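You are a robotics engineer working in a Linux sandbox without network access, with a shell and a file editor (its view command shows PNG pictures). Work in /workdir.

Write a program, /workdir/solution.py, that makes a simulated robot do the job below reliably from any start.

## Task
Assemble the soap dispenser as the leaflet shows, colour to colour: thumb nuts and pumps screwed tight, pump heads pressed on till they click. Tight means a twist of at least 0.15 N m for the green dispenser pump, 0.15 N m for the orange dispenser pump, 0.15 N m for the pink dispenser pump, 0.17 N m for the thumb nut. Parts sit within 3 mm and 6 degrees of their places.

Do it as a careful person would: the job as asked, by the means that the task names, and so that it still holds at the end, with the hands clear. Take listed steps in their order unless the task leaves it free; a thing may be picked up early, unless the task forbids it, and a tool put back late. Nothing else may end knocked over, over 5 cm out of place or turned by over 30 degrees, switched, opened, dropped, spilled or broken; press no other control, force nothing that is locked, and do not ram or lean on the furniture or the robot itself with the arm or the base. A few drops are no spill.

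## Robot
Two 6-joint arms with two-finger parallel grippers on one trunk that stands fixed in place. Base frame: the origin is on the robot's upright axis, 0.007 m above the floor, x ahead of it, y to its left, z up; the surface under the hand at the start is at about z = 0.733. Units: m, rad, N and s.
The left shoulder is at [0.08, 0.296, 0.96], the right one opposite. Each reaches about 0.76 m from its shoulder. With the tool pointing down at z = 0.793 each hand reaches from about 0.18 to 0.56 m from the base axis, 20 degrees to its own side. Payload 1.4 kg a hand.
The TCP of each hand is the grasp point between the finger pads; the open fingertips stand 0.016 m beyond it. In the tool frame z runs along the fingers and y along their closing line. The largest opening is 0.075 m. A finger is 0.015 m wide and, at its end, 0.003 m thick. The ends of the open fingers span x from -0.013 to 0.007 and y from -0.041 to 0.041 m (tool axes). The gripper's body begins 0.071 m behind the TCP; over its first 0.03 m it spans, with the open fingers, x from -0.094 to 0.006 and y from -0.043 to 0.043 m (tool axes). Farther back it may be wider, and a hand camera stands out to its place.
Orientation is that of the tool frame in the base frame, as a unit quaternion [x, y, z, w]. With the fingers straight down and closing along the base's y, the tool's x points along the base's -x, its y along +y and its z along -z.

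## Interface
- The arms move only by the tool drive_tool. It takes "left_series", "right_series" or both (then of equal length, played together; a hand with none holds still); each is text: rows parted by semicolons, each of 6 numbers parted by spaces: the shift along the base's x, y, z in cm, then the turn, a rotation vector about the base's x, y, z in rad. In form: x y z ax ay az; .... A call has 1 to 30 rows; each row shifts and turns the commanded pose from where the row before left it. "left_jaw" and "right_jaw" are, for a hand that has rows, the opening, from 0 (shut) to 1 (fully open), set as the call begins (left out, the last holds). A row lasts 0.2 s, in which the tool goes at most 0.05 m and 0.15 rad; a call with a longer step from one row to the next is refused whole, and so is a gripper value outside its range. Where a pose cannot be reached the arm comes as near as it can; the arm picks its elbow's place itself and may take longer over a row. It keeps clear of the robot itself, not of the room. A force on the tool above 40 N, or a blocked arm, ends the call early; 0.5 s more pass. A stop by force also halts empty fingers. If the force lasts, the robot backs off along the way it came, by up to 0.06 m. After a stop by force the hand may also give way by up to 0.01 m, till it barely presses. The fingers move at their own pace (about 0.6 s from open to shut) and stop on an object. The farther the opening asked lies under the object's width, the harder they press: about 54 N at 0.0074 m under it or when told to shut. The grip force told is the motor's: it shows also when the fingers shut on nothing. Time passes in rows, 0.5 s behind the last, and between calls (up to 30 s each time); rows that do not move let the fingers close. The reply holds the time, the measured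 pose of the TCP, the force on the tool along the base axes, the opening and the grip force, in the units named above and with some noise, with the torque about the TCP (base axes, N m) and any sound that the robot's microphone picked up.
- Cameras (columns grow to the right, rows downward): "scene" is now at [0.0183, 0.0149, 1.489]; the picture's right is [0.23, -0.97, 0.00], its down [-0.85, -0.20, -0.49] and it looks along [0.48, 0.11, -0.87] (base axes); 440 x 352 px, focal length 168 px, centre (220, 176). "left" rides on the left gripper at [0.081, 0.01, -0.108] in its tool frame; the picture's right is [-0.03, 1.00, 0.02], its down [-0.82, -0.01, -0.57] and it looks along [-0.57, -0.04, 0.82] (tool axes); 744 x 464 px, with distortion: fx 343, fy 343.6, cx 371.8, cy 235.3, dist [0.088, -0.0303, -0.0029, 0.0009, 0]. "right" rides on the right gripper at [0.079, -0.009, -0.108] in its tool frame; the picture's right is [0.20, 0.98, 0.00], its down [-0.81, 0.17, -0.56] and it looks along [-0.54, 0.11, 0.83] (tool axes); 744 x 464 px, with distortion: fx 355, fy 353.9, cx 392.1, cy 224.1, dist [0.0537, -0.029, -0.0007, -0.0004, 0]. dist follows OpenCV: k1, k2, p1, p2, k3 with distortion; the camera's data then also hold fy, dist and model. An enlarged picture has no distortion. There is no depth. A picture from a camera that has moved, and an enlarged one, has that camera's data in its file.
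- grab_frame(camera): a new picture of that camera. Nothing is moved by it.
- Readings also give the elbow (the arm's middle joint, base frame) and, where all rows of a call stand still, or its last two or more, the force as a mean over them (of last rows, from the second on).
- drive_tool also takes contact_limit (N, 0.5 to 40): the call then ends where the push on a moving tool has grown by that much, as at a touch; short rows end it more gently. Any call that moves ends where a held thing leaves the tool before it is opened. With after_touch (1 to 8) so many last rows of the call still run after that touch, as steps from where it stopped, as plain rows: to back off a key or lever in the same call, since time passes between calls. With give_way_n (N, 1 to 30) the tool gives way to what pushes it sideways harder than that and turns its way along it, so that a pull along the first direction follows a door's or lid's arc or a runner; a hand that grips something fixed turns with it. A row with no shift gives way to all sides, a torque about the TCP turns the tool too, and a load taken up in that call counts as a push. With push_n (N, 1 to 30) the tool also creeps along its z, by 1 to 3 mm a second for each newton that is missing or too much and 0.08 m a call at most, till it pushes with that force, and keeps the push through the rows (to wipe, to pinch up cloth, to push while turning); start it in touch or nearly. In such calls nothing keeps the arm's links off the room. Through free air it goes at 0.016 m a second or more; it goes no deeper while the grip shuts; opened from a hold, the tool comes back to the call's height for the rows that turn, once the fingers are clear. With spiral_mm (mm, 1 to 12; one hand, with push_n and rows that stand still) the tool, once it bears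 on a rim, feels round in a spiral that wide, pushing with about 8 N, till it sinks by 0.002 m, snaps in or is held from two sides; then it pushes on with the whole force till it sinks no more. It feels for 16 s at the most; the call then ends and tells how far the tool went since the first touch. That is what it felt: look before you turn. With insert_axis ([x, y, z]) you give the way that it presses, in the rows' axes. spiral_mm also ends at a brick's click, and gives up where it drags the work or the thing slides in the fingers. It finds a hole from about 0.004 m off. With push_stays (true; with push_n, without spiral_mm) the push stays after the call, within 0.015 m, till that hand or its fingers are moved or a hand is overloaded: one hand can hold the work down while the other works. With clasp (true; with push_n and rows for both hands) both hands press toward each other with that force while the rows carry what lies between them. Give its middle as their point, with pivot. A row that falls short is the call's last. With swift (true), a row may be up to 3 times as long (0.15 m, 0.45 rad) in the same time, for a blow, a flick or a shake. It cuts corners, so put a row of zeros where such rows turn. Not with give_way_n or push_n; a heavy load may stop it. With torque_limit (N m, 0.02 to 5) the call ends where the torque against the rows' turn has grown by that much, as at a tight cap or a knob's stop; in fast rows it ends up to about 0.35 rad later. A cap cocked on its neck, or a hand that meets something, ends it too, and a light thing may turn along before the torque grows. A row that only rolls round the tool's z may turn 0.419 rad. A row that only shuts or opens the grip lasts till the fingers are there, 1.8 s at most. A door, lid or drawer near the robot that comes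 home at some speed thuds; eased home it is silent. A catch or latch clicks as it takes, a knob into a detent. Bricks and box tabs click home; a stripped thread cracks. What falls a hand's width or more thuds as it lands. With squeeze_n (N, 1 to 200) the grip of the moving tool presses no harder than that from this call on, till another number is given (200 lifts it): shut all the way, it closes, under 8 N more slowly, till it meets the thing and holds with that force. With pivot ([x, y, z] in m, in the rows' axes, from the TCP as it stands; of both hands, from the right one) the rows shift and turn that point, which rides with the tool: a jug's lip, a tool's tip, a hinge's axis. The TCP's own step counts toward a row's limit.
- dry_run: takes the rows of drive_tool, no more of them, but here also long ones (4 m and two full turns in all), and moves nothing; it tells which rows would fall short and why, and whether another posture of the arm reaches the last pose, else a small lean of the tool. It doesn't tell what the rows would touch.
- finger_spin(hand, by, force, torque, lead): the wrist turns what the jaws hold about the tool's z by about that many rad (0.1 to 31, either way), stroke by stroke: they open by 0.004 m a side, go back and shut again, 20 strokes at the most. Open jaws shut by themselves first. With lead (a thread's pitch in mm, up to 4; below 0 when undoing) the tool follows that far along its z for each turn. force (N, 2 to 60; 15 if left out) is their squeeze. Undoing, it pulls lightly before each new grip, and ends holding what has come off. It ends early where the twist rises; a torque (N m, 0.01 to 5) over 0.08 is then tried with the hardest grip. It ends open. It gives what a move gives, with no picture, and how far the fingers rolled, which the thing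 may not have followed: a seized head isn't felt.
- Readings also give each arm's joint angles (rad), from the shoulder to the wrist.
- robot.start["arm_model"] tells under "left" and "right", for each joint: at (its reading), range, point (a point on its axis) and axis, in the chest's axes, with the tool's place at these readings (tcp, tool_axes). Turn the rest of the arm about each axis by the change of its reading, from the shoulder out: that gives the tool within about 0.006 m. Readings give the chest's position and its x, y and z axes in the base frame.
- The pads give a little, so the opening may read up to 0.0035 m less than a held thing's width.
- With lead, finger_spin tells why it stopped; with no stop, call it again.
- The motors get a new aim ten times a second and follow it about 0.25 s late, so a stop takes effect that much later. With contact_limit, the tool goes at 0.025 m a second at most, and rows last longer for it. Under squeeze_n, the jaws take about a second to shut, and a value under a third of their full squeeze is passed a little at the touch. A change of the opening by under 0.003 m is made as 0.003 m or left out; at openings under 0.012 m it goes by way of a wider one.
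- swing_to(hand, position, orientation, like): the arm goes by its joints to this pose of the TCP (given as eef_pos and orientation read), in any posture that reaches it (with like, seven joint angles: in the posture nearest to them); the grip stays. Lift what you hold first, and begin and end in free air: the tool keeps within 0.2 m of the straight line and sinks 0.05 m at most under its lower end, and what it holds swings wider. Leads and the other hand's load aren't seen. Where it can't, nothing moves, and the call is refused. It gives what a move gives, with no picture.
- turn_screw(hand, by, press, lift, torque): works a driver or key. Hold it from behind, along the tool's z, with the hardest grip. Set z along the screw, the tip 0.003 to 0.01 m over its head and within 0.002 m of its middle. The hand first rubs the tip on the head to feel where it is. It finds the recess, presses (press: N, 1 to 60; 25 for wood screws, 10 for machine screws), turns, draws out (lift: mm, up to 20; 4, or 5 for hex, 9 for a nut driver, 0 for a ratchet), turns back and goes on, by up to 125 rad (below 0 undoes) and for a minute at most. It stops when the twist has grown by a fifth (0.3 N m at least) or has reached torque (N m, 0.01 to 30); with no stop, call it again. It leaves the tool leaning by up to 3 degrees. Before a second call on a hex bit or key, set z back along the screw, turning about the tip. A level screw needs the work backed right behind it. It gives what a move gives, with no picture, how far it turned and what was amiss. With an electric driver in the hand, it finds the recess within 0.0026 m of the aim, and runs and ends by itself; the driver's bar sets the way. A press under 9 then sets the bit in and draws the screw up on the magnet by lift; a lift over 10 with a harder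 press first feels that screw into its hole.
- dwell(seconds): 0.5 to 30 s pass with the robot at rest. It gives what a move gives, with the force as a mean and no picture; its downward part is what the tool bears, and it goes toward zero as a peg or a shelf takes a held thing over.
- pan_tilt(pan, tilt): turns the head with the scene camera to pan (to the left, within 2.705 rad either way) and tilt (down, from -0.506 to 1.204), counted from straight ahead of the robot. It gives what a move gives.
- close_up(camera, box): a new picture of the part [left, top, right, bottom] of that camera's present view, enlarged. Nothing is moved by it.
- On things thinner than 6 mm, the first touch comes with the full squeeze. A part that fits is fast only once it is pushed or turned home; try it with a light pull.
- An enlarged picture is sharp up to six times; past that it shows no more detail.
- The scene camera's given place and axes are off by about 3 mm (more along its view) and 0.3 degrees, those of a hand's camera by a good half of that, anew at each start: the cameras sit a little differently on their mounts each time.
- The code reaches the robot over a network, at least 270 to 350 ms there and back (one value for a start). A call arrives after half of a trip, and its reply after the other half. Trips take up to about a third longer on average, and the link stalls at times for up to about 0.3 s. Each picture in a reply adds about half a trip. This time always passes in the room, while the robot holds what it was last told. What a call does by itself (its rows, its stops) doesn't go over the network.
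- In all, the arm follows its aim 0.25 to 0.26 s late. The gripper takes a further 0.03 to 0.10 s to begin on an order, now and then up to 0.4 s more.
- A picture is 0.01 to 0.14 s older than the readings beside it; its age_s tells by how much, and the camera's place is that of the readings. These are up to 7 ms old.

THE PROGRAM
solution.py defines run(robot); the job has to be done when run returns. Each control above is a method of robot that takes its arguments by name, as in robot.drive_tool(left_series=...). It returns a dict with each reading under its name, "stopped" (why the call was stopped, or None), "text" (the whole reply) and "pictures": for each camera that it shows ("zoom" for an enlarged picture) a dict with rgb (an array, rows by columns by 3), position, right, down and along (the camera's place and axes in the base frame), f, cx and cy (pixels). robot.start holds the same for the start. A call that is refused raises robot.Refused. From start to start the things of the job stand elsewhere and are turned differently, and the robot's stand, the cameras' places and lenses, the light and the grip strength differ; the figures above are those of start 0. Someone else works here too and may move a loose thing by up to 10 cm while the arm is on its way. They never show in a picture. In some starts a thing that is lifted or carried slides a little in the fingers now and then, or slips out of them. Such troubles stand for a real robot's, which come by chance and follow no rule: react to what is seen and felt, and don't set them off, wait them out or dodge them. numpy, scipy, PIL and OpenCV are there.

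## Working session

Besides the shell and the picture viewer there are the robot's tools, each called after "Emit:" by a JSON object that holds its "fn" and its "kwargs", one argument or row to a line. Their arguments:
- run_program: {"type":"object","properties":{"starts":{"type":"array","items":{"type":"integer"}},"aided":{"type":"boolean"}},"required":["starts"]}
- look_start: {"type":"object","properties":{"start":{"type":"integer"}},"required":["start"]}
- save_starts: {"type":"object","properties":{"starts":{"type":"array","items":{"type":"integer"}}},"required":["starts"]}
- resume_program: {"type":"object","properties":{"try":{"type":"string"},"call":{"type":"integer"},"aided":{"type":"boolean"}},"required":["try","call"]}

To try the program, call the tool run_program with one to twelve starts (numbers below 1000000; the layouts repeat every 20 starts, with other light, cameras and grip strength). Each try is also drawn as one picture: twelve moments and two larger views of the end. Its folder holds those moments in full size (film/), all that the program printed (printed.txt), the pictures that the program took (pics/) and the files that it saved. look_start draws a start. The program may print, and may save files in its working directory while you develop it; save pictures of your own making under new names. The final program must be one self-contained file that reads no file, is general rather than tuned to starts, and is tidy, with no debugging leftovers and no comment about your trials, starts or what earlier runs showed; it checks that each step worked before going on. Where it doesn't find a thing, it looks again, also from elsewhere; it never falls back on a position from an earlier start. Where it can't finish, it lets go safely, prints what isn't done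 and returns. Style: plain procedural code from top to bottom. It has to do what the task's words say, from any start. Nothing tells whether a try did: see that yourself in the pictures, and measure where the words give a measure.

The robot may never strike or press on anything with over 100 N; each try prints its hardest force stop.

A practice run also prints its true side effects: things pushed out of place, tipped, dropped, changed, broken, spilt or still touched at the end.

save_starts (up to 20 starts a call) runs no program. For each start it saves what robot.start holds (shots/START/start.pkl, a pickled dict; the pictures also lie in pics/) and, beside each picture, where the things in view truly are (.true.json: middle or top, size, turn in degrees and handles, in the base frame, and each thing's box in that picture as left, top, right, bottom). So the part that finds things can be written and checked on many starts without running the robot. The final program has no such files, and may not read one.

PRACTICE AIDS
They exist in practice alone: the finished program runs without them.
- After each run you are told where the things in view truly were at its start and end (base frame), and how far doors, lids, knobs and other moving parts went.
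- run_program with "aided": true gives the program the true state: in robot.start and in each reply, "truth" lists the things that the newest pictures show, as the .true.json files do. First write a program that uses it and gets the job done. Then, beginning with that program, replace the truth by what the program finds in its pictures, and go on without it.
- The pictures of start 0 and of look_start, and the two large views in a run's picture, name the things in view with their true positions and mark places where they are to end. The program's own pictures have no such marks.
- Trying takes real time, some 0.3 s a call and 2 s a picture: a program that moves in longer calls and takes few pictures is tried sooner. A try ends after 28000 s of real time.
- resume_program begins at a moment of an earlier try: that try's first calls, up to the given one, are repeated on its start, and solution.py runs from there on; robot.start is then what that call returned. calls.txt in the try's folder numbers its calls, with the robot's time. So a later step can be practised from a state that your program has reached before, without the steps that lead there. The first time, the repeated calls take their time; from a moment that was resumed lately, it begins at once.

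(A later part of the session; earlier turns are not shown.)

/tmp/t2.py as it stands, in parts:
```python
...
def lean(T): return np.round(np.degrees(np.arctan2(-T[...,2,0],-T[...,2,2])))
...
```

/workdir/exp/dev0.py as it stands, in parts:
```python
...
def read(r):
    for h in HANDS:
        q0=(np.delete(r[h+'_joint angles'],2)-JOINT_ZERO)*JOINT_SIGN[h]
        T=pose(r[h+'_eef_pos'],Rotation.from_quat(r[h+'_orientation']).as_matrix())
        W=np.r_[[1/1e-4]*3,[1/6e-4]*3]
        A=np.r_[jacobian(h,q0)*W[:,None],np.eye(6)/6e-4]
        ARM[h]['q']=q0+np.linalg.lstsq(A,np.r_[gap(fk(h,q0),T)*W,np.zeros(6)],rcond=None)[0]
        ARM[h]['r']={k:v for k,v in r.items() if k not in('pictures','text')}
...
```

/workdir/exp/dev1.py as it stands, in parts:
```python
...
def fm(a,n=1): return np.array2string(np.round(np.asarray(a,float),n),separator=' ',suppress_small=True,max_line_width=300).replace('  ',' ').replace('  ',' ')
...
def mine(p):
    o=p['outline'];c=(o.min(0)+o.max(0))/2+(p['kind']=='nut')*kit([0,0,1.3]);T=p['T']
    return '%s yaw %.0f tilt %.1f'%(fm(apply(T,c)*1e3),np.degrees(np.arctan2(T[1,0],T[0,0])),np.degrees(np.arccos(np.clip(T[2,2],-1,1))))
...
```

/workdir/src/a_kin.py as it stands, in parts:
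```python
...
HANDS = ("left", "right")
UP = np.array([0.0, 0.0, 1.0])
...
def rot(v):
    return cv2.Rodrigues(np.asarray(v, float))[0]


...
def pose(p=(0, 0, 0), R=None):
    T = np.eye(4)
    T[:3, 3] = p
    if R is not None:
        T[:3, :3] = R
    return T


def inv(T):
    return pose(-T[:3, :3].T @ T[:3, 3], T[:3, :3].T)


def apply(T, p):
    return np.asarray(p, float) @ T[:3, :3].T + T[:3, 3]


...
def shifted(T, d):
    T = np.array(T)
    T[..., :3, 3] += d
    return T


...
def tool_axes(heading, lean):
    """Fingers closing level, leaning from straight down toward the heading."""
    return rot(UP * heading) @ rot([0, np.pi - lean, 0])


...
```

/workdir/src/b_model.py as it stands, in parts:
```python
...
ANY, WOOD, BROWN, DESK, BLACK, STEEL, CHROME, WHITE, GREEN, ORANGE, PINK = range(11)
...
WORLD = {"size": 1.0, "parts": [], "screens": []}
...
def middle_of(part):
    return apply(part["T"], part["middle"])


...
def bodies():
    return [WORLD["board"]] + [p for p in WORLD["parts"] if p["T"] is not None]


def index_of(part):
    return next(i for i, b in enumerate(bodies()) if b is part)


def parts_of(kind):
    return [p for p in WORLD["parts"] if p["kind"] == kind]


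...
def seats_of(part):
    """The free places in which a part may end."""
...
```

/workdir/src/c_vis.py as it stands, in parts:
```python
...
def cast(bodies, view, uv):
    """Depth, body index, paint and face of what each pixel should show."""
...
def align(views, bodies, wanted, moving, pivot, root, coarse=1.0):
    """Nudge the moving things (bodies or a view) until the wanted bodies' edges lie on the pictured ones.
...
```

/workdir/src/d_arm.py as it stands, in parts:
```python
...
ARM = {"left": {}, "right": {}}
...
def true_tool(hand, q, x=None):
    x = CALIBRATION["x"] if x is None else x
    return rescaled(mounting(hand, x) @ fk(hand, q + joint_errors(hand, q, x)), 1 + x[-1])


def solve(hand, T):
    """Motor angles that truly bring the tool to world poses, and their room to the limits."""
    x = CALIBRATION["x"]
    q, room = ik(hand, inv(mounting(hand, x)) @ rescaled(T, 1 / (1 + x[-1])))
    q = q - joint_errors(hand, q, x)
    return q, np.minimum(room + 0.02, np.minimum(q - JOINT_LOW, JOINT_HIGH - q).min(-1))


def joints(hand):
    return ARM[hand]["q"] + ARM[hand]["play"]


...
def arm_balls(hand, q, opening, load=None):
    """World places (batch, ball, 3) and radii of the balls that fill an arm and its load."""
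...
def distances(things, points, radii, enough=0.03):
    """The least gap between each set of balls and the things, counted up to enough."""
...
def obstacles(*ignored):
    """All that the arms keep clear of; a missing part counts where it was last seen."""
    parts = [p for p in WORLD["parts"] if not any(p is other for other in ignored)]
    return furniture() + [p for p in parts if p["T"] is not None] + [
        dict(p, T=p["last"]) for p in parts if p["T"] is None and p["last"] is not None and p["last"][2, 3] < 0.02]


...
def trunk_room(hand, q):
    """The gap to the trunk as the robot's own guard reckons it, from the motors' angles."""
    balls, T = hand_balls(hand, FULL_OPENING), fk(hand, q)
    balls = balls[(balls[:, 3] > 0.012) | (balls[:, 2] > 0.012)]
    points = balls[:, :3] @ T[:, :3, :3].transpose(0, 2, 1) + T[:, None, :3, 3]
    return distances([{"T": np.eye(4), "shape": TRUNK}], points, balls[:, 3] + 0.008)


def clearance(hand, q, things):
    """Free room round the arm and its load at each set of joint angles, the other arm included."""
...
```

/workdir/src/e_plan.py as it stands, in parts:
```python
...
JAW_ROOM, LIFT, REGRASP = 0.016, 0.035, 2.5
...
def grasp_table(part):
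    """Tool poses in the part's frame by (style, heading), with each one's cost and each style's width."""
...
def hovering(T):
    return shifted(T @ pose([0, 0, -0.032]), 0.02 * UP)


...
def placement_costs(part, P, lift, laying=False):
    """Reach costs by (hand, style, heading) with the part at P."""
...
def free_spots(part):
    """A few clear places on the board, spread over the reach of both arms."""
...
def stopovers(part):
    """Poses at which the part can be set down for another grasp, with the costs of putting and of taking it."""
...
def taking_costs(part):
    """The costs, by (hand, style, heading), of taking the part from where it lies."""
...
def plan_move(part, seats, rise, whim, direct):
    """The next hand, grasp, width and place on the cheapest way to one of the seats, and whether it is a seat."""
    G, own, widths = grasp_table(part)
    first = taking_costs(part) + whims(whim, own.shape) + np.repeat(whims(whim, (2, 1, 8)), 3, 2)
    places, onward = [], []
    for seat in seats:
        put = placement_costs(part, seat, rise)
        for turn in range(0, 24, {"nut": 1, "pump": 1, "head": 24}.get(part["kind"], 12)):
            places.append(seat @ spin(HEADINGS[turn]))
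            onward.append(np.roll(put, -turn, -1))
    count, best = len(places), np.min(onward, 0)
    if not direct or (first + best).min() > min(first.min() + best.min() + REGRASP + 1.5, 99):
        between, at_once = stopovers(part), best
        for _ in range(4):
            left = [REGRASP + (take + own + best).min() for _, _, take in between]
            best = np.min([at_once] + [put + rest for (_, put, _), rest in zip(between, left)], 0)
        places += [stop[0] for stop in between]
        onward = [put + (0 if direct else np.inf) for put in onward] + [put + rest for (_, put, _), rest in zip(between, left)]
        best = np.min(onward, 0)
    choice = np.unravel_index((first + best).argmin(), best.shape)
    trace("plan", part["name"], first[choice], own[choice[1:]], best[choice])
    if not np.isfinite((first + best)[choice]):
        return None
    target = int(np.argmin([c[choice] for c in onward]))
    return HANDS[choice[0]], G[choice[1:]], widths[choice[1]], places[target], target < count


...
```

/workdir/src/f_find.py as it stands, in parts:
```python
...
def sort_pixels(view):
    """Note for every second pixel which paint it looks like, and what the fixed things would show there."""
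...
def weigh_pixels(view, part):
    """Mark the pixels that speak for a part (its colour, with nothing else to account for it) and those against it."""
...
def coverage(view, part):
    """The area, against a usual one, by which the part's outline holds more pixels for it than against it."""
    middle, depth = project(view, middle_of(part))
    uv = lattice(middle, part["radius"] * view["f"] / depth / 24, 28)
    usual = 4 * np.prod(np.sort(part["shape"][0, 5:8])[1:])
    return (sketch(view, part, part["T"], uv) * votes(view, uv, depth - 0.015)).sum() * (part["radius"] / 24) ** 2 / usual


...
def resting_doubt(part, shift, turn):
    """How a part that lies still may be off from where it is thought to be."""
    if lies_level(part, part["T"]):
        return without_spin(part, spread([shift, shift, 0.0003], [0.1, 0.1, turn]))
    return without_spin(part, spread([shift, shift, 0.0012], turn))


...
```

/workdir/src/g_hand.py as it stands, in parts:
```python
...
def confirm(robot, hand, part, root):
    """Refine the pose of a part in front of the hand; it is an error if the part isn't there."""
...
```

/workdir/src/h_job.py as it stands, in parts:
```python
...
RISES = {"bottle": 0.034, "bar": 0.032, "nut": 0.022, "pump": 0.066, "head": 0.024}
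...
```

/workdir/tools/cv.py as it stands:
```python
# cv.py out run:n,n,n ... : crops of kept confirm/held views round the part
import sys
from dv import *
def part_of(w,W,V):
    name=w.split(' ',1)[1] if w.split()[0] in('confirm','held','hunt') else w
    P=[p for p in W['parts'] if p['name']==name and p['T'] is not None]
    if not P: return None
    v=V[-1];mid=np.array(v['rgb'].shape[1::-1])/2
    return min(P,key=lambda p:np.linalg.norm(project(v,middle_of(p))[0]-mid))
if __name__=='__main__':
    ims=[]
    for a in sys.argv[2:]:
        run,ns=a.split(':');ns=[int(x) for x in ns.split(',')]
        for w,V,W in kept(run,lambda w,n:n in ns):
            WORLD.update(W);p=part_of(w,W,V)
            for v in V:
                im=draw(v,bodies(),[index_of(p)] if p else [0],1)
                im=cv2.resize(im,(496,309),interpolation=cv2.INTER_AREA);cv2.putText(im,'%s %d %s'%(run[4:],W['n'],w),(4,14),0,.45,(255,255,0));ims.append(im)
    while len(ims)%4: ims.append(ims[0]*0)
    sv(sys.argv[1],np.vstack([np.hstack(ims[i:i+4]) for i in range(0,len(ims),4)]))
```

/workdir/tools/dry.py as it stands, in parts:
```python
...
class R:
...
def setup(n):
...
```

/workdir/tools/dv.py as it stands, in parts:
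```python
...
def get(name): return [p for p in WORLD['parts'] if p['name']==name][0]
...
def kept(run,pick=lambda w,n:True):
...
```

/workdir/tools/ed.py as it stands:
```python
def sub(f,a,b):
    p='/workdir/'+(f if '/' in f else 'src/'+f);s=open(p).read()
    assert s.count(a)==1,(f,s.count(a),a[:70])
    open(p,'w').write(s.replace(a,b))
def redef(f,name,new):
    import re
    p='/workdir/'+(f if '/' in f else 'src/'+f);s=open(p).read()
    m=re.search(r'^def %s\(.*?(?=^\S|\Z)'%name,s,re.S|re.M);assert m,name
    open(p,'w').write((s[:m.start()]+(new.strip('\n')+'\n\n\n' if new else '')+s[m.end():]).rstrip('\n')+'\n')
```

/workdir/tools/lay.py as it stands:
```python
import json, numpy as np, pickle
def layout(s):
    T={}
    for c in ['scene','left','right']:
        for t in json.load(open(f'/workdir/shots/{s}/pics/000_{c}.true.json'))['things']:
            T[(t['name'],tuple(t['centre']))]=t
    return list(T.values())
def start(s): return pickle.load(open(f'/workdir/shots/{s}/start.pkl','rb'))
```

View /tmp/a.png

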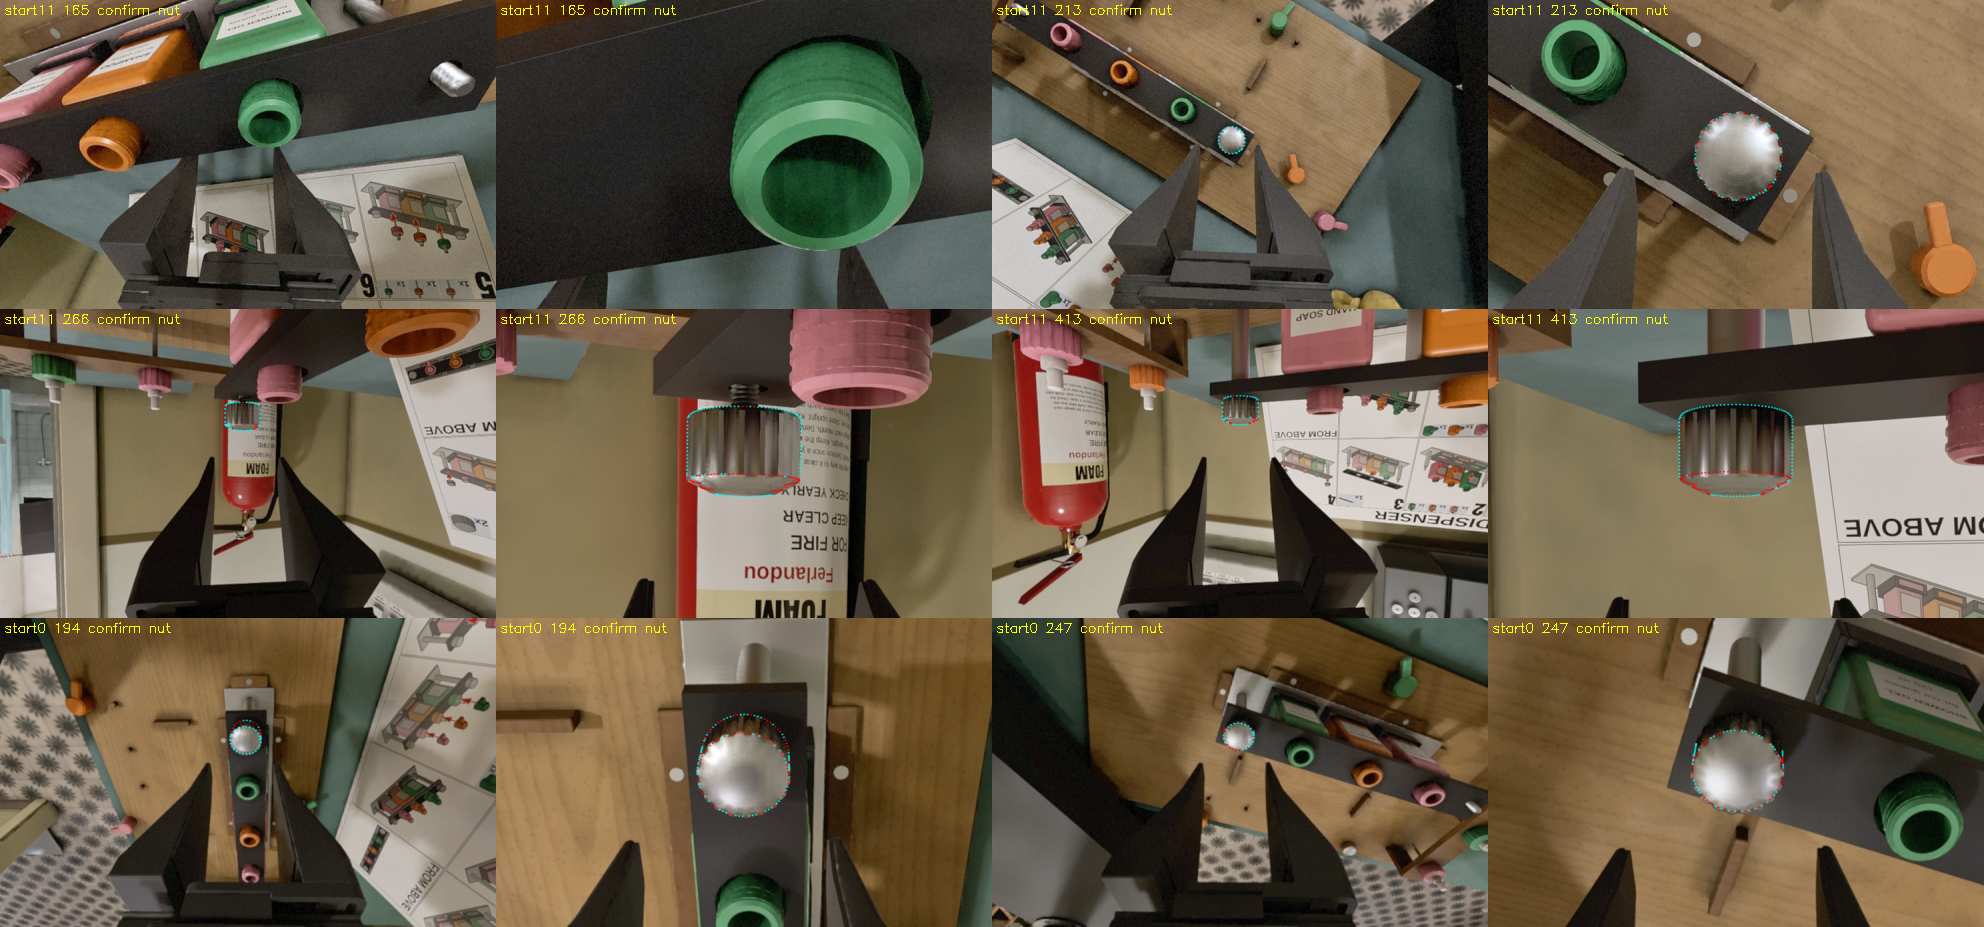

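```bash
cd /workdir; ls runs | tail -4; cd tools; python3 cv.py /tmp/a.png 018_start12:169,287,577 018_start11:233,236,418
```

```text
017_start39
018_start0
018_start11
018_start12
```

View /tmp/a.png

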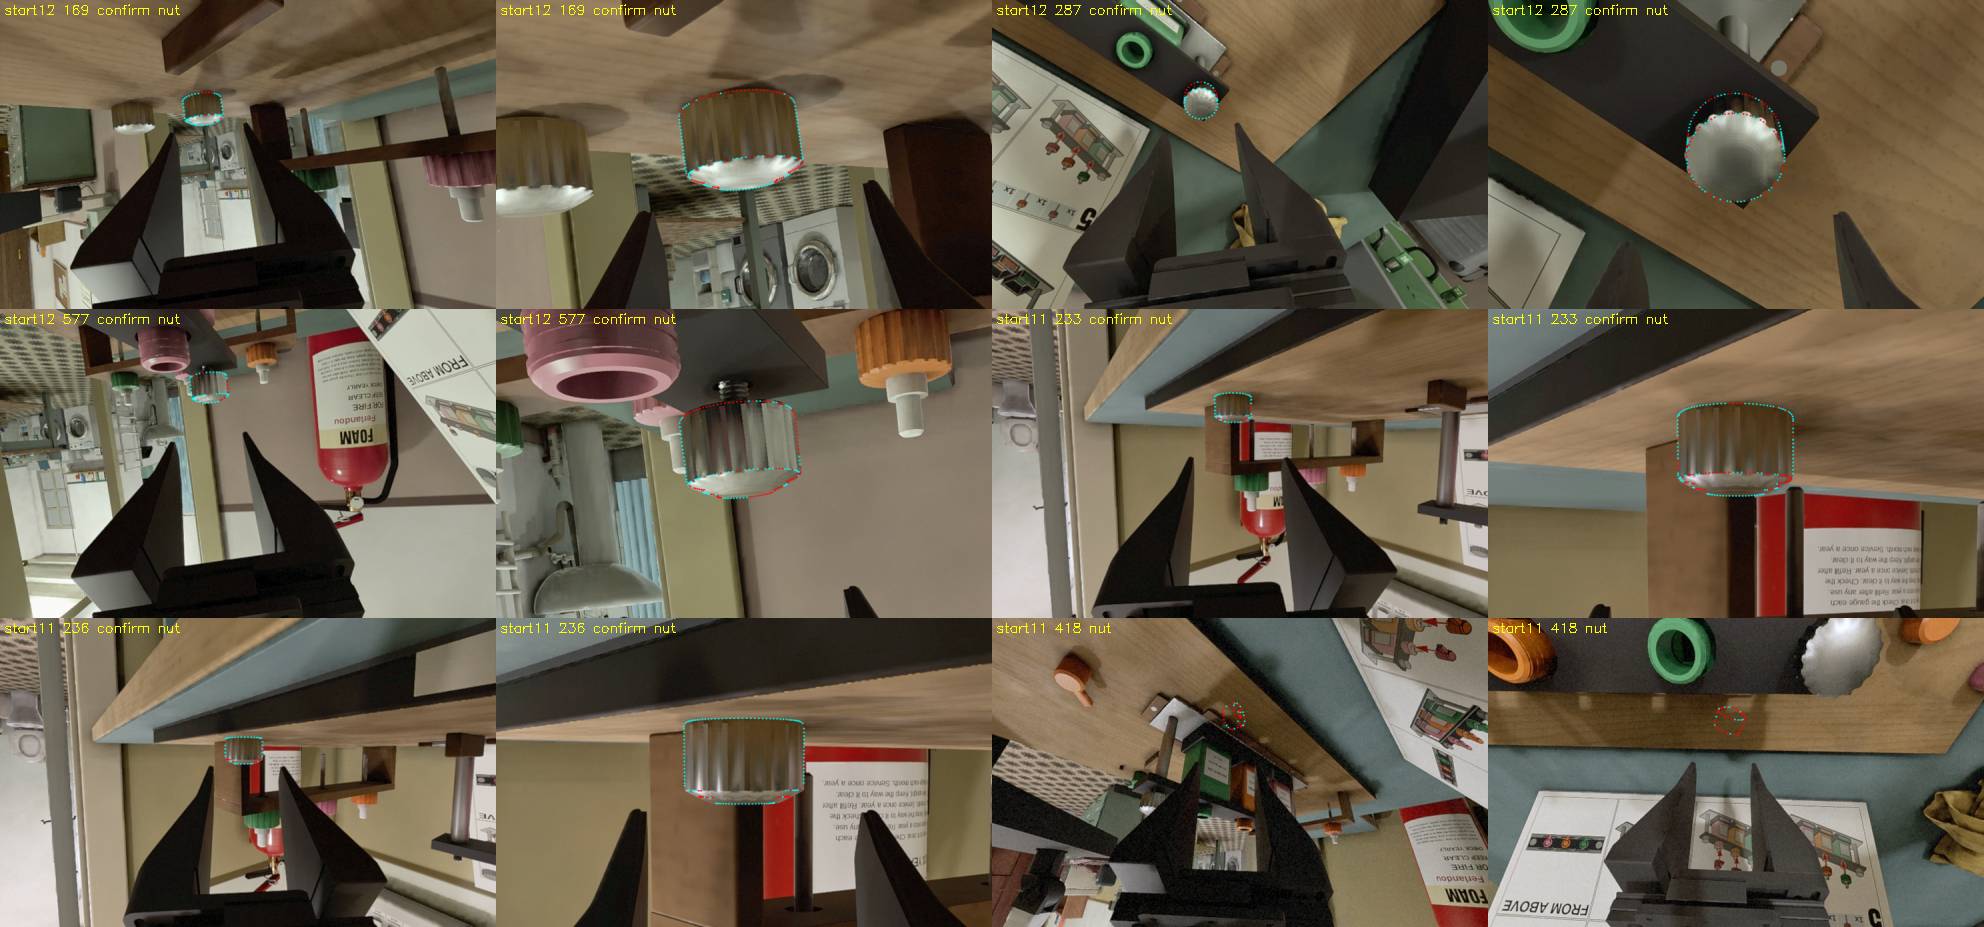

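```bash
cd /workdir/tools; cat > neg.py <<'E'
# positives / negatives for confirm()
import sys
from cv import *
import collections
rng=np.random.default_rng(0);R=collections.defaultdict(list)
for run in sys.argv[1:]:
    for w,V,W in kept(run,lambda w,n:w.startswith('confirm')):
        WORLD.update(W);p=part_of(w,W,V);T0=p['T'];weigh_pixels(V[0],p)
        for k in range(5 if p['kind']=='nut' else 2):
            a=rng.uniform(0,6.3);d=(2.2*min(p['radius'],.025) if k else 0)*np.array([np.cos(a),np.sin(a),0])
            p['T']=shifted(T0,d)
            f=align(V[-1:],bodies(),[index_of(p)],[p],middle_of(p),resting_doubt(p,.0015,2))
            if f['count']>25: R[p['kind'],k>0].append((f['found'],f['score'],coverage(V[0],p)))
for k in sorted(R):
    a=np.array(R[k]);print(k,len(a),*[n+fm(np.percentile(a[:,i],[0,10,50,90,100]),2) for i,n in enumerate(('found','score','cov'))])
E
python3 neg.py 018_start0 018_start11 018_start12
```

```text
('bar', False) 9 found[0.59 0.6 0.64 0.76 0.8 ] score[0.35 0.37 0.41 0.5 0.51] cov[-0.1 -0.09 0.47 0.69 0.71]
('bar', True) 9 found[0.08 0.09 0.19 0.27 0.45] score[0.02 0.03 0.06 0.11 0.15] cov[-0.72 -0.67 -0.22 -0.11 -0.09]
('bottle', False) 27 found[0.49 0.55 0.7 0.79 0.83] score[0.19 0.29 0.37 0.45 0.53] cov[0.35 0.47 0.69 0.97 1.12]
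('bottle', True) 27 found[0.01 0.03 0.12 0.26 0.4 ] score[0.01 0.01 0.05 0.09 0.13] cov[-1. -0.8 -0.45 -0.12 0.19]
('head', False) 9 found[0.53 0.56 0.7 0.78 0.78] score[0.23 0.24 0.28 0.39 0.41] cov[0.35 0.48 0.99 1.21 1.25]
('head', True) 9 found[0.03 0.03 0.07 0.15 0.21] score[0.01 0.01 0.02 0.06 0.07] cov[-1.29 -1.26 -1.23 -0.71 -0.62]
('nut', False) 37 found[0.45 0.52 0.59 0.7 0.81] score[0.16 0.18 0.21 0.24 0.35] cov[-0.24 -0.18 -0. 0.37 0.62]
('nut', True) 148 found[0.01 0.07 0.15 0.34 0.5 ] score[0.01 0.03 0.06 0.1 0.16] cov[-0.83 -0.78 -0.11 -0. 0. ]
('pump', False) 15 found[0.58 0.61 0.67 0.75 0.78] score[0.25 0.27 0.35 0.4 0.47] cov[0.14 0.18 0.3 0.68 0.72]
('pump', True) 15 found[0.01 0.02 0.1 0.21 0.27] score[0.01 0.01 0.04 0.07 0.09] cov[-0.7 -0.69 -0.62 -0.52 -0.39]
```

```bash
cd /workdir/tools; cat > /tmp/l.py <<'E'
import sys;sys.path.insert(0,'/workdir/tools')
from cv import *
for run in ('018_start0','018_start11','018_start12'):
    for w,V,W in kept(run,lambda w,n:w=='confirm nut'):
        WORLD.update(W);p=part_of(w,W,V);v=V[0]
        if p['T'][2,3]<.05: continue
        sort_pixels(v);d,o,pa,fa=cast(bodies(),v,v['pixels'])
        r,g,b=np.log(v['soft'][::2,::2][v['shown']]+6).T;L=(r+g)/2;L-=np.median(np.r_[L[v['paint']==WOOD],[4.58]*400])
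        bar=[i for i,x in enumerate(bodies()) if x.get('kind')=='bar'][0];m=(o==index_of(p))&(fa==2)
        print(run[4:],W['n'],'bar',fm(np.percentile(L[o==bar],[5,50,95]),2),'nut top',m.sum(),fm(np.percentile(L[m],[10,50,90]),2) if m.any() else '',np.bincount(v['looks'][m].astype(int),minlength=11)[[0,4,6,10]])
E
python3 /tmp/l.py
cat > /tmp/r.py <<'E'
import sys;sys.path.insert(0,'/workdir/tools');A=sys.argv[1:];sys.argv=sys.argv[:1]
from dry import *
ofr=dv.find_route
def fr(h,goal):
    t=time.time();r=ofr(h,goal)
    if r is None:
        th=obstacles(ARM[h]['held']);q=np.array([joints(h),goal]);arm=ARM[h]
        print('   NOWAY',h,'ends',fm(clearance(h,q,th)*1e3),'trunk',fm(trunk_room(h,q)*1e3),fm(q,2),'%.1fs'%(time.time()-t))
        for a in q:
            T=true_tool(h,a);qq,room=solve(h,np.array([shifted(T,UP*u) for u in (0,.01,.02,.04,.08,.13)]));print('     at',fm(T[:3,3]*1e3,0),'up clear',fm(clearance(h,qq,th)*1e3),'room',fm(room,2))
        raise SystemExit
    return r
dv.find_route=fr
for n in map(int,A):
    setup(n);print('==',n)
    try: dv.run(R())
    except SystemExit: pass
E
python3 /tmp/r.py 8 9 3 7 2>&1 | grep -B1 -A4 -E 'NOWAY' | cut -c1-200
```

```text
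start0 194 bar [-1.88 -0.98 -0.47] nut top 369 [0.04 0.33 0.85] [  0   7 362   0]
start0 198 bar [-1.46 -0.81 -0.56] nut top 366 [-0.01 0.37 1.1 ] [  3   7 356   0]
start0 247 bar [-1.45 -0.68 -0.27] nut top 360 [0.22 0.71 1.17] [  0   7 353   0]
start0 301 bar [-1.39 -1. -0.42] nut top 73 [0.2 0.33 0.75] [ 5  0 68  0]
start0 307 bar [-1.72 -1.18 -0.68] nut top 122 [0.01 0.15 0.28] [  8   3 111   0]
start0 401 bar [-1.76 -1.21 -0.93] nut top 119 [-0.1 0.09 0.22] [  5   8 106   0]
start11 213 bar [-1.84 -1.27 -0.82] nut top 326 [-0.51 0.24 0.67] [  0  50 276   0]
start11 266 bar [-1.7 -1.32 -0.83] nut top 54 [0.02 0.18 0.38] [ 0  0 53  1]
start11 271 bar [-1.87 -1.45 -0.75] nut top 40 [-0.2 0.01 0.26] [40  0  0  0]
start11 413 bar [-1.68 -1.45 -0.3 ] nut top 62 [0.1 0.25 0.37] [ 0  0 62  0]
start11 498 bar [-1.86 -1.39 -0.79] nut top 311 [-0.54 -0.12 0.55] [ 24  86 201   0]
start11 515 bar [-1.81 -1.39 -0.89] nut top 282 [-0.44 -0.16 0.51] [ 18  65 199   0]
start11 532 bar [-1.9 -1.4 -0.8] nut top 288 [-0.53 -0.11 0.57] [ 20  81 187   0]
start11 549 bar [-1.9 -1.42 -0.83] nut top 285 [-0.43 -0.09 0.57] [ 22  66 197   0]
start11 566 bar [-1.88 -1.4 -0.86] nut top 295 [-0.47 -0.17 0.5 ] [ 19  92 184   0]
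start11 583 bar [-1.88 -1.39 -0.86] nut top 305 [-0.5 -0.1 0.59] [ 21  68 216   0]
start12 283 bar [-1.87 -1.02 -0.39] nut top 455 [-0.19 0.43 0.8 ] [  0  40 415   0]
start12 287 bar [-1.61 -1.02 -0.72] nut top 445 [-0.3 0.18 0.93] [ 22  64 359   0]
start12 577 bar [-1.14 -0.59 -0.15] nut top 74 [0.39 0.62 1.03] [74  0  0  0]
start12 594 bar [-1.45 -0.89 -0.54] nut top 142 [0.32 0.46 0.65] [  0   0 142   0]
start12 693 bar [-1.42 -0.84 -0.47] nut top 138 [0.25 0.45 0.65] [  0   0 138   0]
  nut left lean 50 1.7 0.2 
   NOWAY left ends [30. 0.2] trunk [30. 30.] [[-0.49 0.56 -0.16 1.2 -0. 1.83]
 [-0.66 1.13 -0.62 0.47 -0.7 0.76]] 1.0s
     at [-128. 8. 160.] up clear [30. 30. 30. 30. 30. 30.] room [ 0.23 0.23 0.23 0.19 0.02 -0.24]
     at [ 88. -160. 58.] up clear [ 0.2 0.2 0.5 6.9 30. 30. ] room [0.48 0.47 0.46 0.42 0.31 0. ]
```

```bash
cd /workdir/tools; cat >> /tmp/r.py <<'E'
E
python3 - <<'E'
s=open('/tmp/r.py').read()
s=s.replace("for n in map(int,A):","""ogt=dv.go_to
def gt(r,h,T):
    q,room=solve(h,T)
    if room<-.02: print('   NOWAY room',room,fm(q,2),fm(T[:3,3]*1e3,0),sys._getframe(1).f_code.co_name, ARM[h]['held'] and fm(ARM[h]['held']['in_hand'],3));raise SystemExit
    ogt(r,h,T)
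dv.go_to=gt
for n in map(int,A):""")
open('/tmp/r.py','w').write(s)
E
python3 /tmp/r.py 9 3 2>&1 | cut -c1-200 | head -30
```

```text
== 9
  orange bottle left lean 40 0.7 0.1 
  pink bottle left lean 50 0.8 0.2 
  green bottle left lean 10 0.3 0.0 
  bar left lean 10 1.1 0.0 
   NOWAY room -0.5527374476916687 [-0.38 1.28 -1.33 1.45 -0.06 0.29] [ 27. 0. 127.] carry_over [[ 0.985 -0. -0.174 0.028]
 [-0. -1. -0. -0. ]
 [-0.174 0. -0.985 0.007]
 [ 0.  0.  0.  1. ]]
== 3
  orange bottle left lean 10 0.3 0.2 
  pink bottle left lean 30 0.7 0.1 
  green bottle left lean 0 0.3 0.0 
  bar left lean 10 1.1 0.0 
   NOWAY room -0.3036871417487148 [-0.39 1.25 -1.33 1.5 -0.08 0.44] [ 30. 0. 128.] carry_over [[ 0.985 -0.002 -0.173 0.032]
 [-0.002 -1.  0. -0. ]
 [-0.173 -0. -0.985 0.006]
 [ 0.  0.  0.  1. ]]
```

```bash
cd /workdir/tools; python3 - <<'E'
from ed import *
sub('e_plan.py','''            onward.append(np.roll(put, -turn, -1))
''','''            onward.append(placement_costs(part, places[-1], rise) if part["kind"] == "bar" else np.roll(put, -turn, -1))
''')
E
cat > why.py <<'E'
# why.py layout name : why is there no grasp
import sys;A=sys.argv[1:];sys.argv=sys.argv[:1]
from dry import *
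def why(p):
    G,own,W=grasp_table(p);P=p['T'];things=obstacles(p)
    print(p['name'],mine(p),'axis',fm(P[:3,2],2),'front',fm(-P[:3,1],2),'base',fm(apply(inv(WORLD['base']),middle_of(p)),3),'fwd',fm(WORLD['base'][:3,0],2))
    for h in HANDS:
        ok=np.isfinite(own);T=(P@G)[ok];w=np.broadcast_to(W[:,None],own.shape)[ok];n=[len(T)]
        m=(T[:,2,2]<-.15)&(abs(T[:,2,1])<.4);T,w=T[m],w[m];n.append(len(T))
        q,room=solve(h,T);m=room>.02;T,w,q=T[m],w[m],q[m];n.append(len(T))
        (l,hv),more=solve(h,np.array([shifted(T,LIFT*UP),hovering(T)]));m=more.min(0)>0;T,w,q,l,hv=T[m],w[m],q[m],l[m],hv[m];n.append(len(T))
        if not len(T): print(' ',h,n);continue
        tr=np.min([trunk_room(h,a) for a in(q,l,hv)],0);m=tr>.0008;n.append(m.sum())
        c=np.array([[distances([t],*arm_balls(h,a[None],x+JAW_ROOM))[0] for t in things] for a,x in zip(q[m][:400],w[m])])
        print(' ',h,'all/level/reach/lift/trunk',n,'best clear',len(c) and fm(np.sort(c.min(1))[::-1][:3]*1e3),len(c) and [things[i].get('name',i) for i in c[np.argsort(-c.min(1))[:3]].argmin(1)])
    f=taking_costs(p);print('  first',f.min(),np.isfinite(f).sum())
if __name__=='__main__':
  for a in A:
    n,name=a.split(':');setup(int(n));print('==',n)
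    for p in WORLD['parts']:
        if p['name']==name.replace('_',' ') and p['T'][2,2]<.99: why(p)
E
python3 why.py 19:pink_bottle 10:nut 15:nut 5:pink_head 17:pink_head 18:green_head 18:pink_head 2>&1 | cut -c1-220
```

```text
== 19
pink bottle [ 51.6 137.2 15.8] yaw -87 tilt 82.4 axis [-0.04 0.99 0.13] front [-1. -0.04 0. ] base [0.557 0.093 0.771] fwd [0.69 0.72 0. ]
  left all/level/reach/lift/trunk [3738, 617, 107, 105, np.int64(105)] best clear [15.8 15.2 14.2] [np.int64(3), np.int64(3), np.int64(3)]
  right all/level/reach/lift/trunk [3738, 617, 4, 4, np.int64(4)] best clear [-0.1 -3. -6. ] [np.int64(0), np.int64(0), np.int64(0)]
  first 0.79598886 65
== 10
nut [ 115.2 -209.3 1.7] yaw 0 tilt 38.4 axis [ 0. -0.62 0.78] front [-0. -0.78 -0.62] base [ 0.384 -0.209 0.756] fwd [0.66 0.75 0. ]
  left all/level/reach/lift/trunk [13344, 2475, 241, 234, np.int64(234)] best clear [4.4 2.2 1.7] [np.int64(1), np.int64(1), np.int64(1)]
  right all/level/reach/lift/trunk [13344, 2475, 892, 847, np.int64(847)] best clear [6.4 5.5 5. ] [np.int64(0), np.int64(1), np.int64(1)]
  first 0.4984801 97
== 15
nut [ 118.8 -212.3 1.9] yaw 1 tilt 38.7 axis [ 0.03 -0.62 0.78] front [-0. -0.78 -0.63] base [ 0.456 -0.067 0.751] fwd [0.68 0.73 0. ]
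  left all/level/reach/lift/trunk [13344, 2506, 623, 607, np.int64(607)] best clear [4.9 4.3 3.2] [np.int64(1), np.int64(1), np.int64(1)]
  right all/level/reach/lift/trunk [13344, 2506, 645, 640, np.int64(640)] best clear [5.7 5. 5. ] [np.int64(0), np.int64(0), np.int64(1)]
  first 0.5211275 132
== 5
pink head [ 50.4 116.5 -3.7] yaw 167 tilt 90.0 axis [0.23 0.97 0. ] front [-0.94 0.22 -0.27] base [0.611 0.144 0.749] fwd [0.66 0.75 0. ]
  left all/level/reach/lift/trunk [5038, 61, 6, 6, np.int64(6)] best clear [-0.5 -1. -5.6] [np.int64(0), np.int64(1), np.int64(1)]
  right [5038, 61, 0, 0]
  first inf 0
== 17
pink head [-65.3 117. -3.9] yaw -152 tilt 90.0 axis [-0.47 0.88 0. ] front [ 0.85 0.45 -0.27] base [0.517 0.248 0.752] fwd [0.72 0.69 0. ]
  left all/level/reach/lift/trunk [5086, 57, 47, 37, np.int64(37)] best clear [-0.7 -0.7 -1.1] [np.int64(0), np.int64(0), np.int64(0)]
  right [5086, 57, 0, 0]
  first inf 0
== 18
green head [-323.5 -10.6 -2.2] yaw 79 tilt 180.0 axis [ 0. -0. -1.] front [-0.98 0.2 -0. ] base [0.362 0.183 0.743] fwd [0.62 0.79 0. ]
  left all/level/reach/lift/trunk [4962, 2488, 1137, 1075, np.int64(1063)] best clear [5.8 5.8 5.8] [np.int64(1), np.int64(1), np.int64(1)]
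  right all/level/reach/lift/trunk [4962, 2488, 396, 384, np.int64(369)] best clear [7.4 6.6 6.6] [np.int64(1), np.int64(1), np.int64(1)]
  first 0.2475457 281
== 18
```

```bash
cd /workdir/tools; cat > /tmp/r2.py <<'E'
import sys;sys.path.insert(0,'/workdir/tools')
from why import *
for n,name in((10,'nut'),(18,'green head'),(19,'pink bottle')):
    setup(n);p=[p for p in WORLD['parts'] if p['name']==name and p['T'][2,2]<.99][0]
    G,own,W=grasp_table(p);f=taking_costs(p);lean=np.degrees(np.arctan2(-G[:,0,2,0],-G[:,0,2,2]))
    print(n,name,'leans first',np.unique(np.round(lean[np.isfinite(f).any((0,2))])))
    for s in seats_of(p):
        put=placement_costs(p,s,RISES[p['kind']]);print('  seat',[np.unique(np.round(lean[np.isfinite(put[h]).any(1)])) for h in (0,1)])
    print('  spots',fm(np.array(free_spots(p))*1e3,0).replace('\n',''));t=time.time();m=plan_move(p,seats_of(p),RISES[p['kind']],0,True);print('  ',m and (m[0],m[4]),time.time()-t)
    print([(q['name'],mine(q)) for q in WORLD['parts'] if q['T'][2,2]<.99])
E
python3 /tmp/r2.py 2>&1 | cut -c1-260; python3 dry.py 15 | uniq | head -20 | cut -c1-150
```

```text
10 nut leans first [-50. -40. -30. -20. -10.   0.  10.  20.  30.  40.  60.  70.  80.]
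  seat [array([-70., -60., -50., -40., -30., -20., -10.,   0.,  10.,  20.,  30.,  40.,  50.,  60.,  70.,  80.]), array([-70., -60., -50., -40., -30., -20., -10.,  20.,  30.,  40.,  50.,  60.,  70.,  80.])]
  seat [array([-70., -40.,  40.,  50.,  60.,  70.,  80.]), array([-60., -50., -40., -30., -20., -10.,  20.,  30.,  40.,  50.,  60.,  70.,  80.])]
  spots [[-206. -96. 0.] [-139. -134. 0.] [ -34. -134. 0.] [ 53. -153. 0.] [ 139. -153. 0.]]
   ('right', True) 0.28923606872558594
[('green pump', '[234.4 41.3 14.4] yaw 127 tilt 90.0'), ('nut', '[ 115.2 -209.3 1.7] yaw 0 tilt 38.4')]
18 green head leans first [-180. -170. -160. -150. -140. -130.  150.  160.  170.]
  seat [array([-70., -60., -50., -40., -30., -20.,  30.,  40.,  50.,  60.,  70.,  80.]), array([-80., -70., -60., -50., -40., -30.,  20.,  30.,  40.,  50.,  60.,  70.,  80.])]
  spots [[-200. -93. 0.] [-163. -130. 0.] [ 60. -158. 0.] [ 125. -158. 0.]]
   None 5.885913133621216
[('green head', '[-323.5 -10.6 -2.2] yaw 79 tilt 180.0'), ('orange head', '[ -96. -211.6 -3.5] yaw -15 tilt 90.0')]
19 pink bottle leans first [-120. -110. -100.  -90.  110.  120.  130.]
  seat [array([-60., -50., -40., -30., -20., -10.,   0.,  10.,  20.,  30.,  40.,  50.,  60.,  70.,  80.]), array([-60., -50., -40., -30., -20., -10.,   0.,  10.,  20.,  30.,  40.,  50.,  60.,  70.,  80.])]
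  spots []
   None 0.3761014938354492
[('pink bottle', '[ 51.6 137.2 15.8] yaw -87 tilt 82.4')]
== 15 12
  pink bottle left lean -30 0.4 0.3 
  orange bottle left lean 10 0.3 0.0 
  green bottle left lean 0 0.3 0.0 
  bar left lean 10 1.1 0.0 
Trouble with the nut: no grasp takes it to its seat
  nut left lean 40 1.4 0.2 
    strokes ('left', 75, 40)
Trouble with the nut: no grasp takes it to its seat
Stopped: not every nut could be fitted
Not done: green pump, orange pump, pink pump, green head, orange head, pink head, nut
  calls 240 18s
```

```bash
cd /workdir/tools; cat > /tmp/r2.py <<'E'
import sys;sys.path.insert(0,'/workdir/tools')
from why import *
setup(18);p=[p for p in WORLD['parts'] if p['name']=='green head'][0]
G,own,W=grasp_table(p);lean=np.round(np.degrees(np.arctan2(-G[:,0,2,0],-G[:,0,2,2])))
L=lambda c:np.unique(lean[np.isfinite(c).any((0,2))]).astype(int).tolist()
st=stopovers(p)
for lo,hi in((.9,2),(-.5,.5),(-2,-.9)):
    s=[x for x in st if lo<x[0][2,2]<hi];print(lo,len(s),'put',L(np.min([x[1] for x in s],0)+own),'take',L(np.min([x[2] for x in s],0)+own))
opm=dv.plan_move
def pm(p,seats,*a):
    r=opm(p,seats,*a)
    if r is None:
        why(p);print([placement_costs(p,s,a[0]).min() for s in seats],[(q['name'],mine(q)) for q in parts_of('pump')]);raise SystemExit
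    return r
dv.plan_move=pm;setup(15);dv.run(R())
E
python3 /tmp/r2.py 2>&1 | cut -c1-300
```

```text
0.9 96 put [-60, -50, -40, -30, -20, -10, 0, 10, 20, 30, 40, 50, 60, 70, 80, 90] take [-40, -30, -20, -10, 0, 10, 20, 30, 40, 50, 60, 70, 80]
-0.5 96 put [-90, -80, -70, -60, -50, -30, 60, 70, 80] take [-90, -80, -70, -60, -50, -30, 60, 70, 80]
-2 96 put [-180, -170, -160, -150, -140, -130, -120, -110, -100, -90, 120, 130, 140, 150, 160, 170] take [-180, -170, -160, -150, -140, -130, -120, -110, -100, 140, 150, 160, 170]
  pink bottle left lean -30 0.4 0.3 
  orange bottle left lean 10 0.3 0.0 
  green bottle left lean 0 0.3 0.0 
  bar left lean 10 1.1 0.0 
nut [177.1 62.1 9.3] yaw 0 tilt 0.0 axis [-0. 0. 1.] front [-0. -1. 0.] base [0.695 0.076 0.758] fwd [0.68 0.73 0. ]
  left all/level/reach/lift/trunk [13344, 6288, 361, 361, np.int64(361)] best clear [-7. -7.4 -7.5] [np.int64(0), np.int64(1), 'bar']
  right all/level/reach/lift/trunk [13344, 6288, 74, 74, np.int64(74)] best clear [-35. -35. -36.1] [np.int64(1), np.int64(1), np.int64(1)]
  first inf 0
[np.float32(0.10467397), np.float32(0.17070384)] [('green pump', '[215.1 -53.1 47.7] yaw 0 tilt 0.0'), ('orange pump', '[ 215.3 -131.1 47.7] yaw 0 tilt 0.0'), ('pink pump', '[215.1 25.1 47.7] yaw 0 tilt 0.0')]
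```

```bash
cd /workdir/tools; python3 - <<'E'
from lay import *
for s in range(20):
    print(s,[(t['name'].split()[0][:1]+t['name'].split()[-1][:1],round(min(((t['centre'][0]-.06)**2+(t['centre'][1]-y)**2)**.5 for y in(.3,-.3)),3)) for t in layout(s) if t['name'].split()[-1] in('nut','head','bottle','pump') and min(((t['centre'][0]-.06)**2+(t['centre'][1]-y)**2)**.5 for y in(.3,-.3))>.58])
E
cat > /tmp/r3.py <<'E'
import sys;sys.path.insert(0,'/workdir/tools')
from why import *
setup(15);p=[p for p in parts_of('nut') if p['T'][1,3]>0][0];things=obstacles(p);rng=np.random.default_rng(0)
for roll in (0.01,.2,.4):
  mean=np.array([.4,.8,0,.008,0.,.008]);sd=np.array([.8,.3,.3,.005,.005,.003])
  for it in range(12):
    X=np.clip(mean+sd*rng.normal(size=(3000,6)),[-9,-9,-roll,0,-.008,.004],[9,9,roll,.012,.005,.012])
    T=np.array([pose(p['T'][:3,3]+x[5]*UP,tool_axes(x[0],x[1]))@pose(R=rot(tool_axes(0,x[1]).T@[x[2],0,0]))@pose([-x[4],0,-x[3]]) for x in X])
    q,room=solve('left',T);c=distances(things,*arm_balls('left',q,.034));m=np.minimum(c,(room+.05)*.1);b=np.argsort(-m)[:60];mean=X[b].mean(0);sd=X[b].std(0)*1.3+1e-4
  b=b[0];pts,r=arm_balls('left',q[b][None],.034);d=distances(things,pts[0][:,None],r[:,None])
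  print(roll,fm(np.degrees(X[b,:3])),fm(X[b,3:]*1e3),'clear %.1f room %.2f'%(c[b]*1e3,room[b]),[(i,fm(pts[0,i]*1e3,0),round(d[i]*1e3,1)) for i in np.argsort(d)[:3].tolist()],len(r))
E
python3 /tmp/r3.py | sed 's/np.float32//g'
```

```text
0 [('op', 0.643)]
1 [('op', 0.636)]
2 [('gp', 0.611)]
3 [('gp', 0.61), ('op', 0.686), ('tn', 0.618)]
4 [('op', 0.637), ('pp', 0.703)]
5 [('gp', 0.647)]
6 [('pb', 0.594), ('pp', 0.647)]
7 [('gp', 0.682), ('pp', 0.611), ('ph', 0.585)]
8 [('op', 0.677), ('pp', 0.605), ('tn', 0.66)]
9 [('ob', 0.615), ('gp', 0.671), ('op', 0.603), ('pp', 0.74), ('tn', 0.707)]
10 [('gp', 0.587)]
11 [('op', 0.703), ('pp', 0.634)]
12 [('op', 0.669), ('pp', 0.641)]
13 [('gp', 0.618), ('pp', 0.688), ('tn', 0.67)]
14 []
15 [('gp', 0.635), ('pp', 0.69), ('tn', 0.622)]
16 [('pb', 0.599), ('op', 0.678), ('pp', 0.605), ('tn', 0.592)]
17 [('gp', 0.666), ('op', 0.595)]
18 [('ob', 0.653), ('op', 0.595), ('pp', 0.658)]
19 []
0.01 [ 7.6 46.8 -0.6] [12. 3.9 12. ] clear 7.1 room 0.02 [(73, '[128. 26. 79.]', (7.1)), (88, '[16. 54. 42.]', (7.1)), (32, '[187. 45. 16.]', (7.1))] 97
0.2 [ 8.3 47. -1.5] [12. 3.3 12. ] clear 7.3 room 0.03 [(3, '[175. 80. 9.]', (7.3)), (32, '[186. 45. 16.]', (7.3)), (88, '[15. 52. 41.]', (7.3))] 97
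0.4 [ 8.7 47. -1.6] [12. 3.3 12. ] clear 7.2 room 0.04 [(3, '[175. 80. 9.]', (7.2)), (32, '[187. 45. 16.]', (7.2)), (73, '[127. 26. 79.]', (7.2))] 97
```

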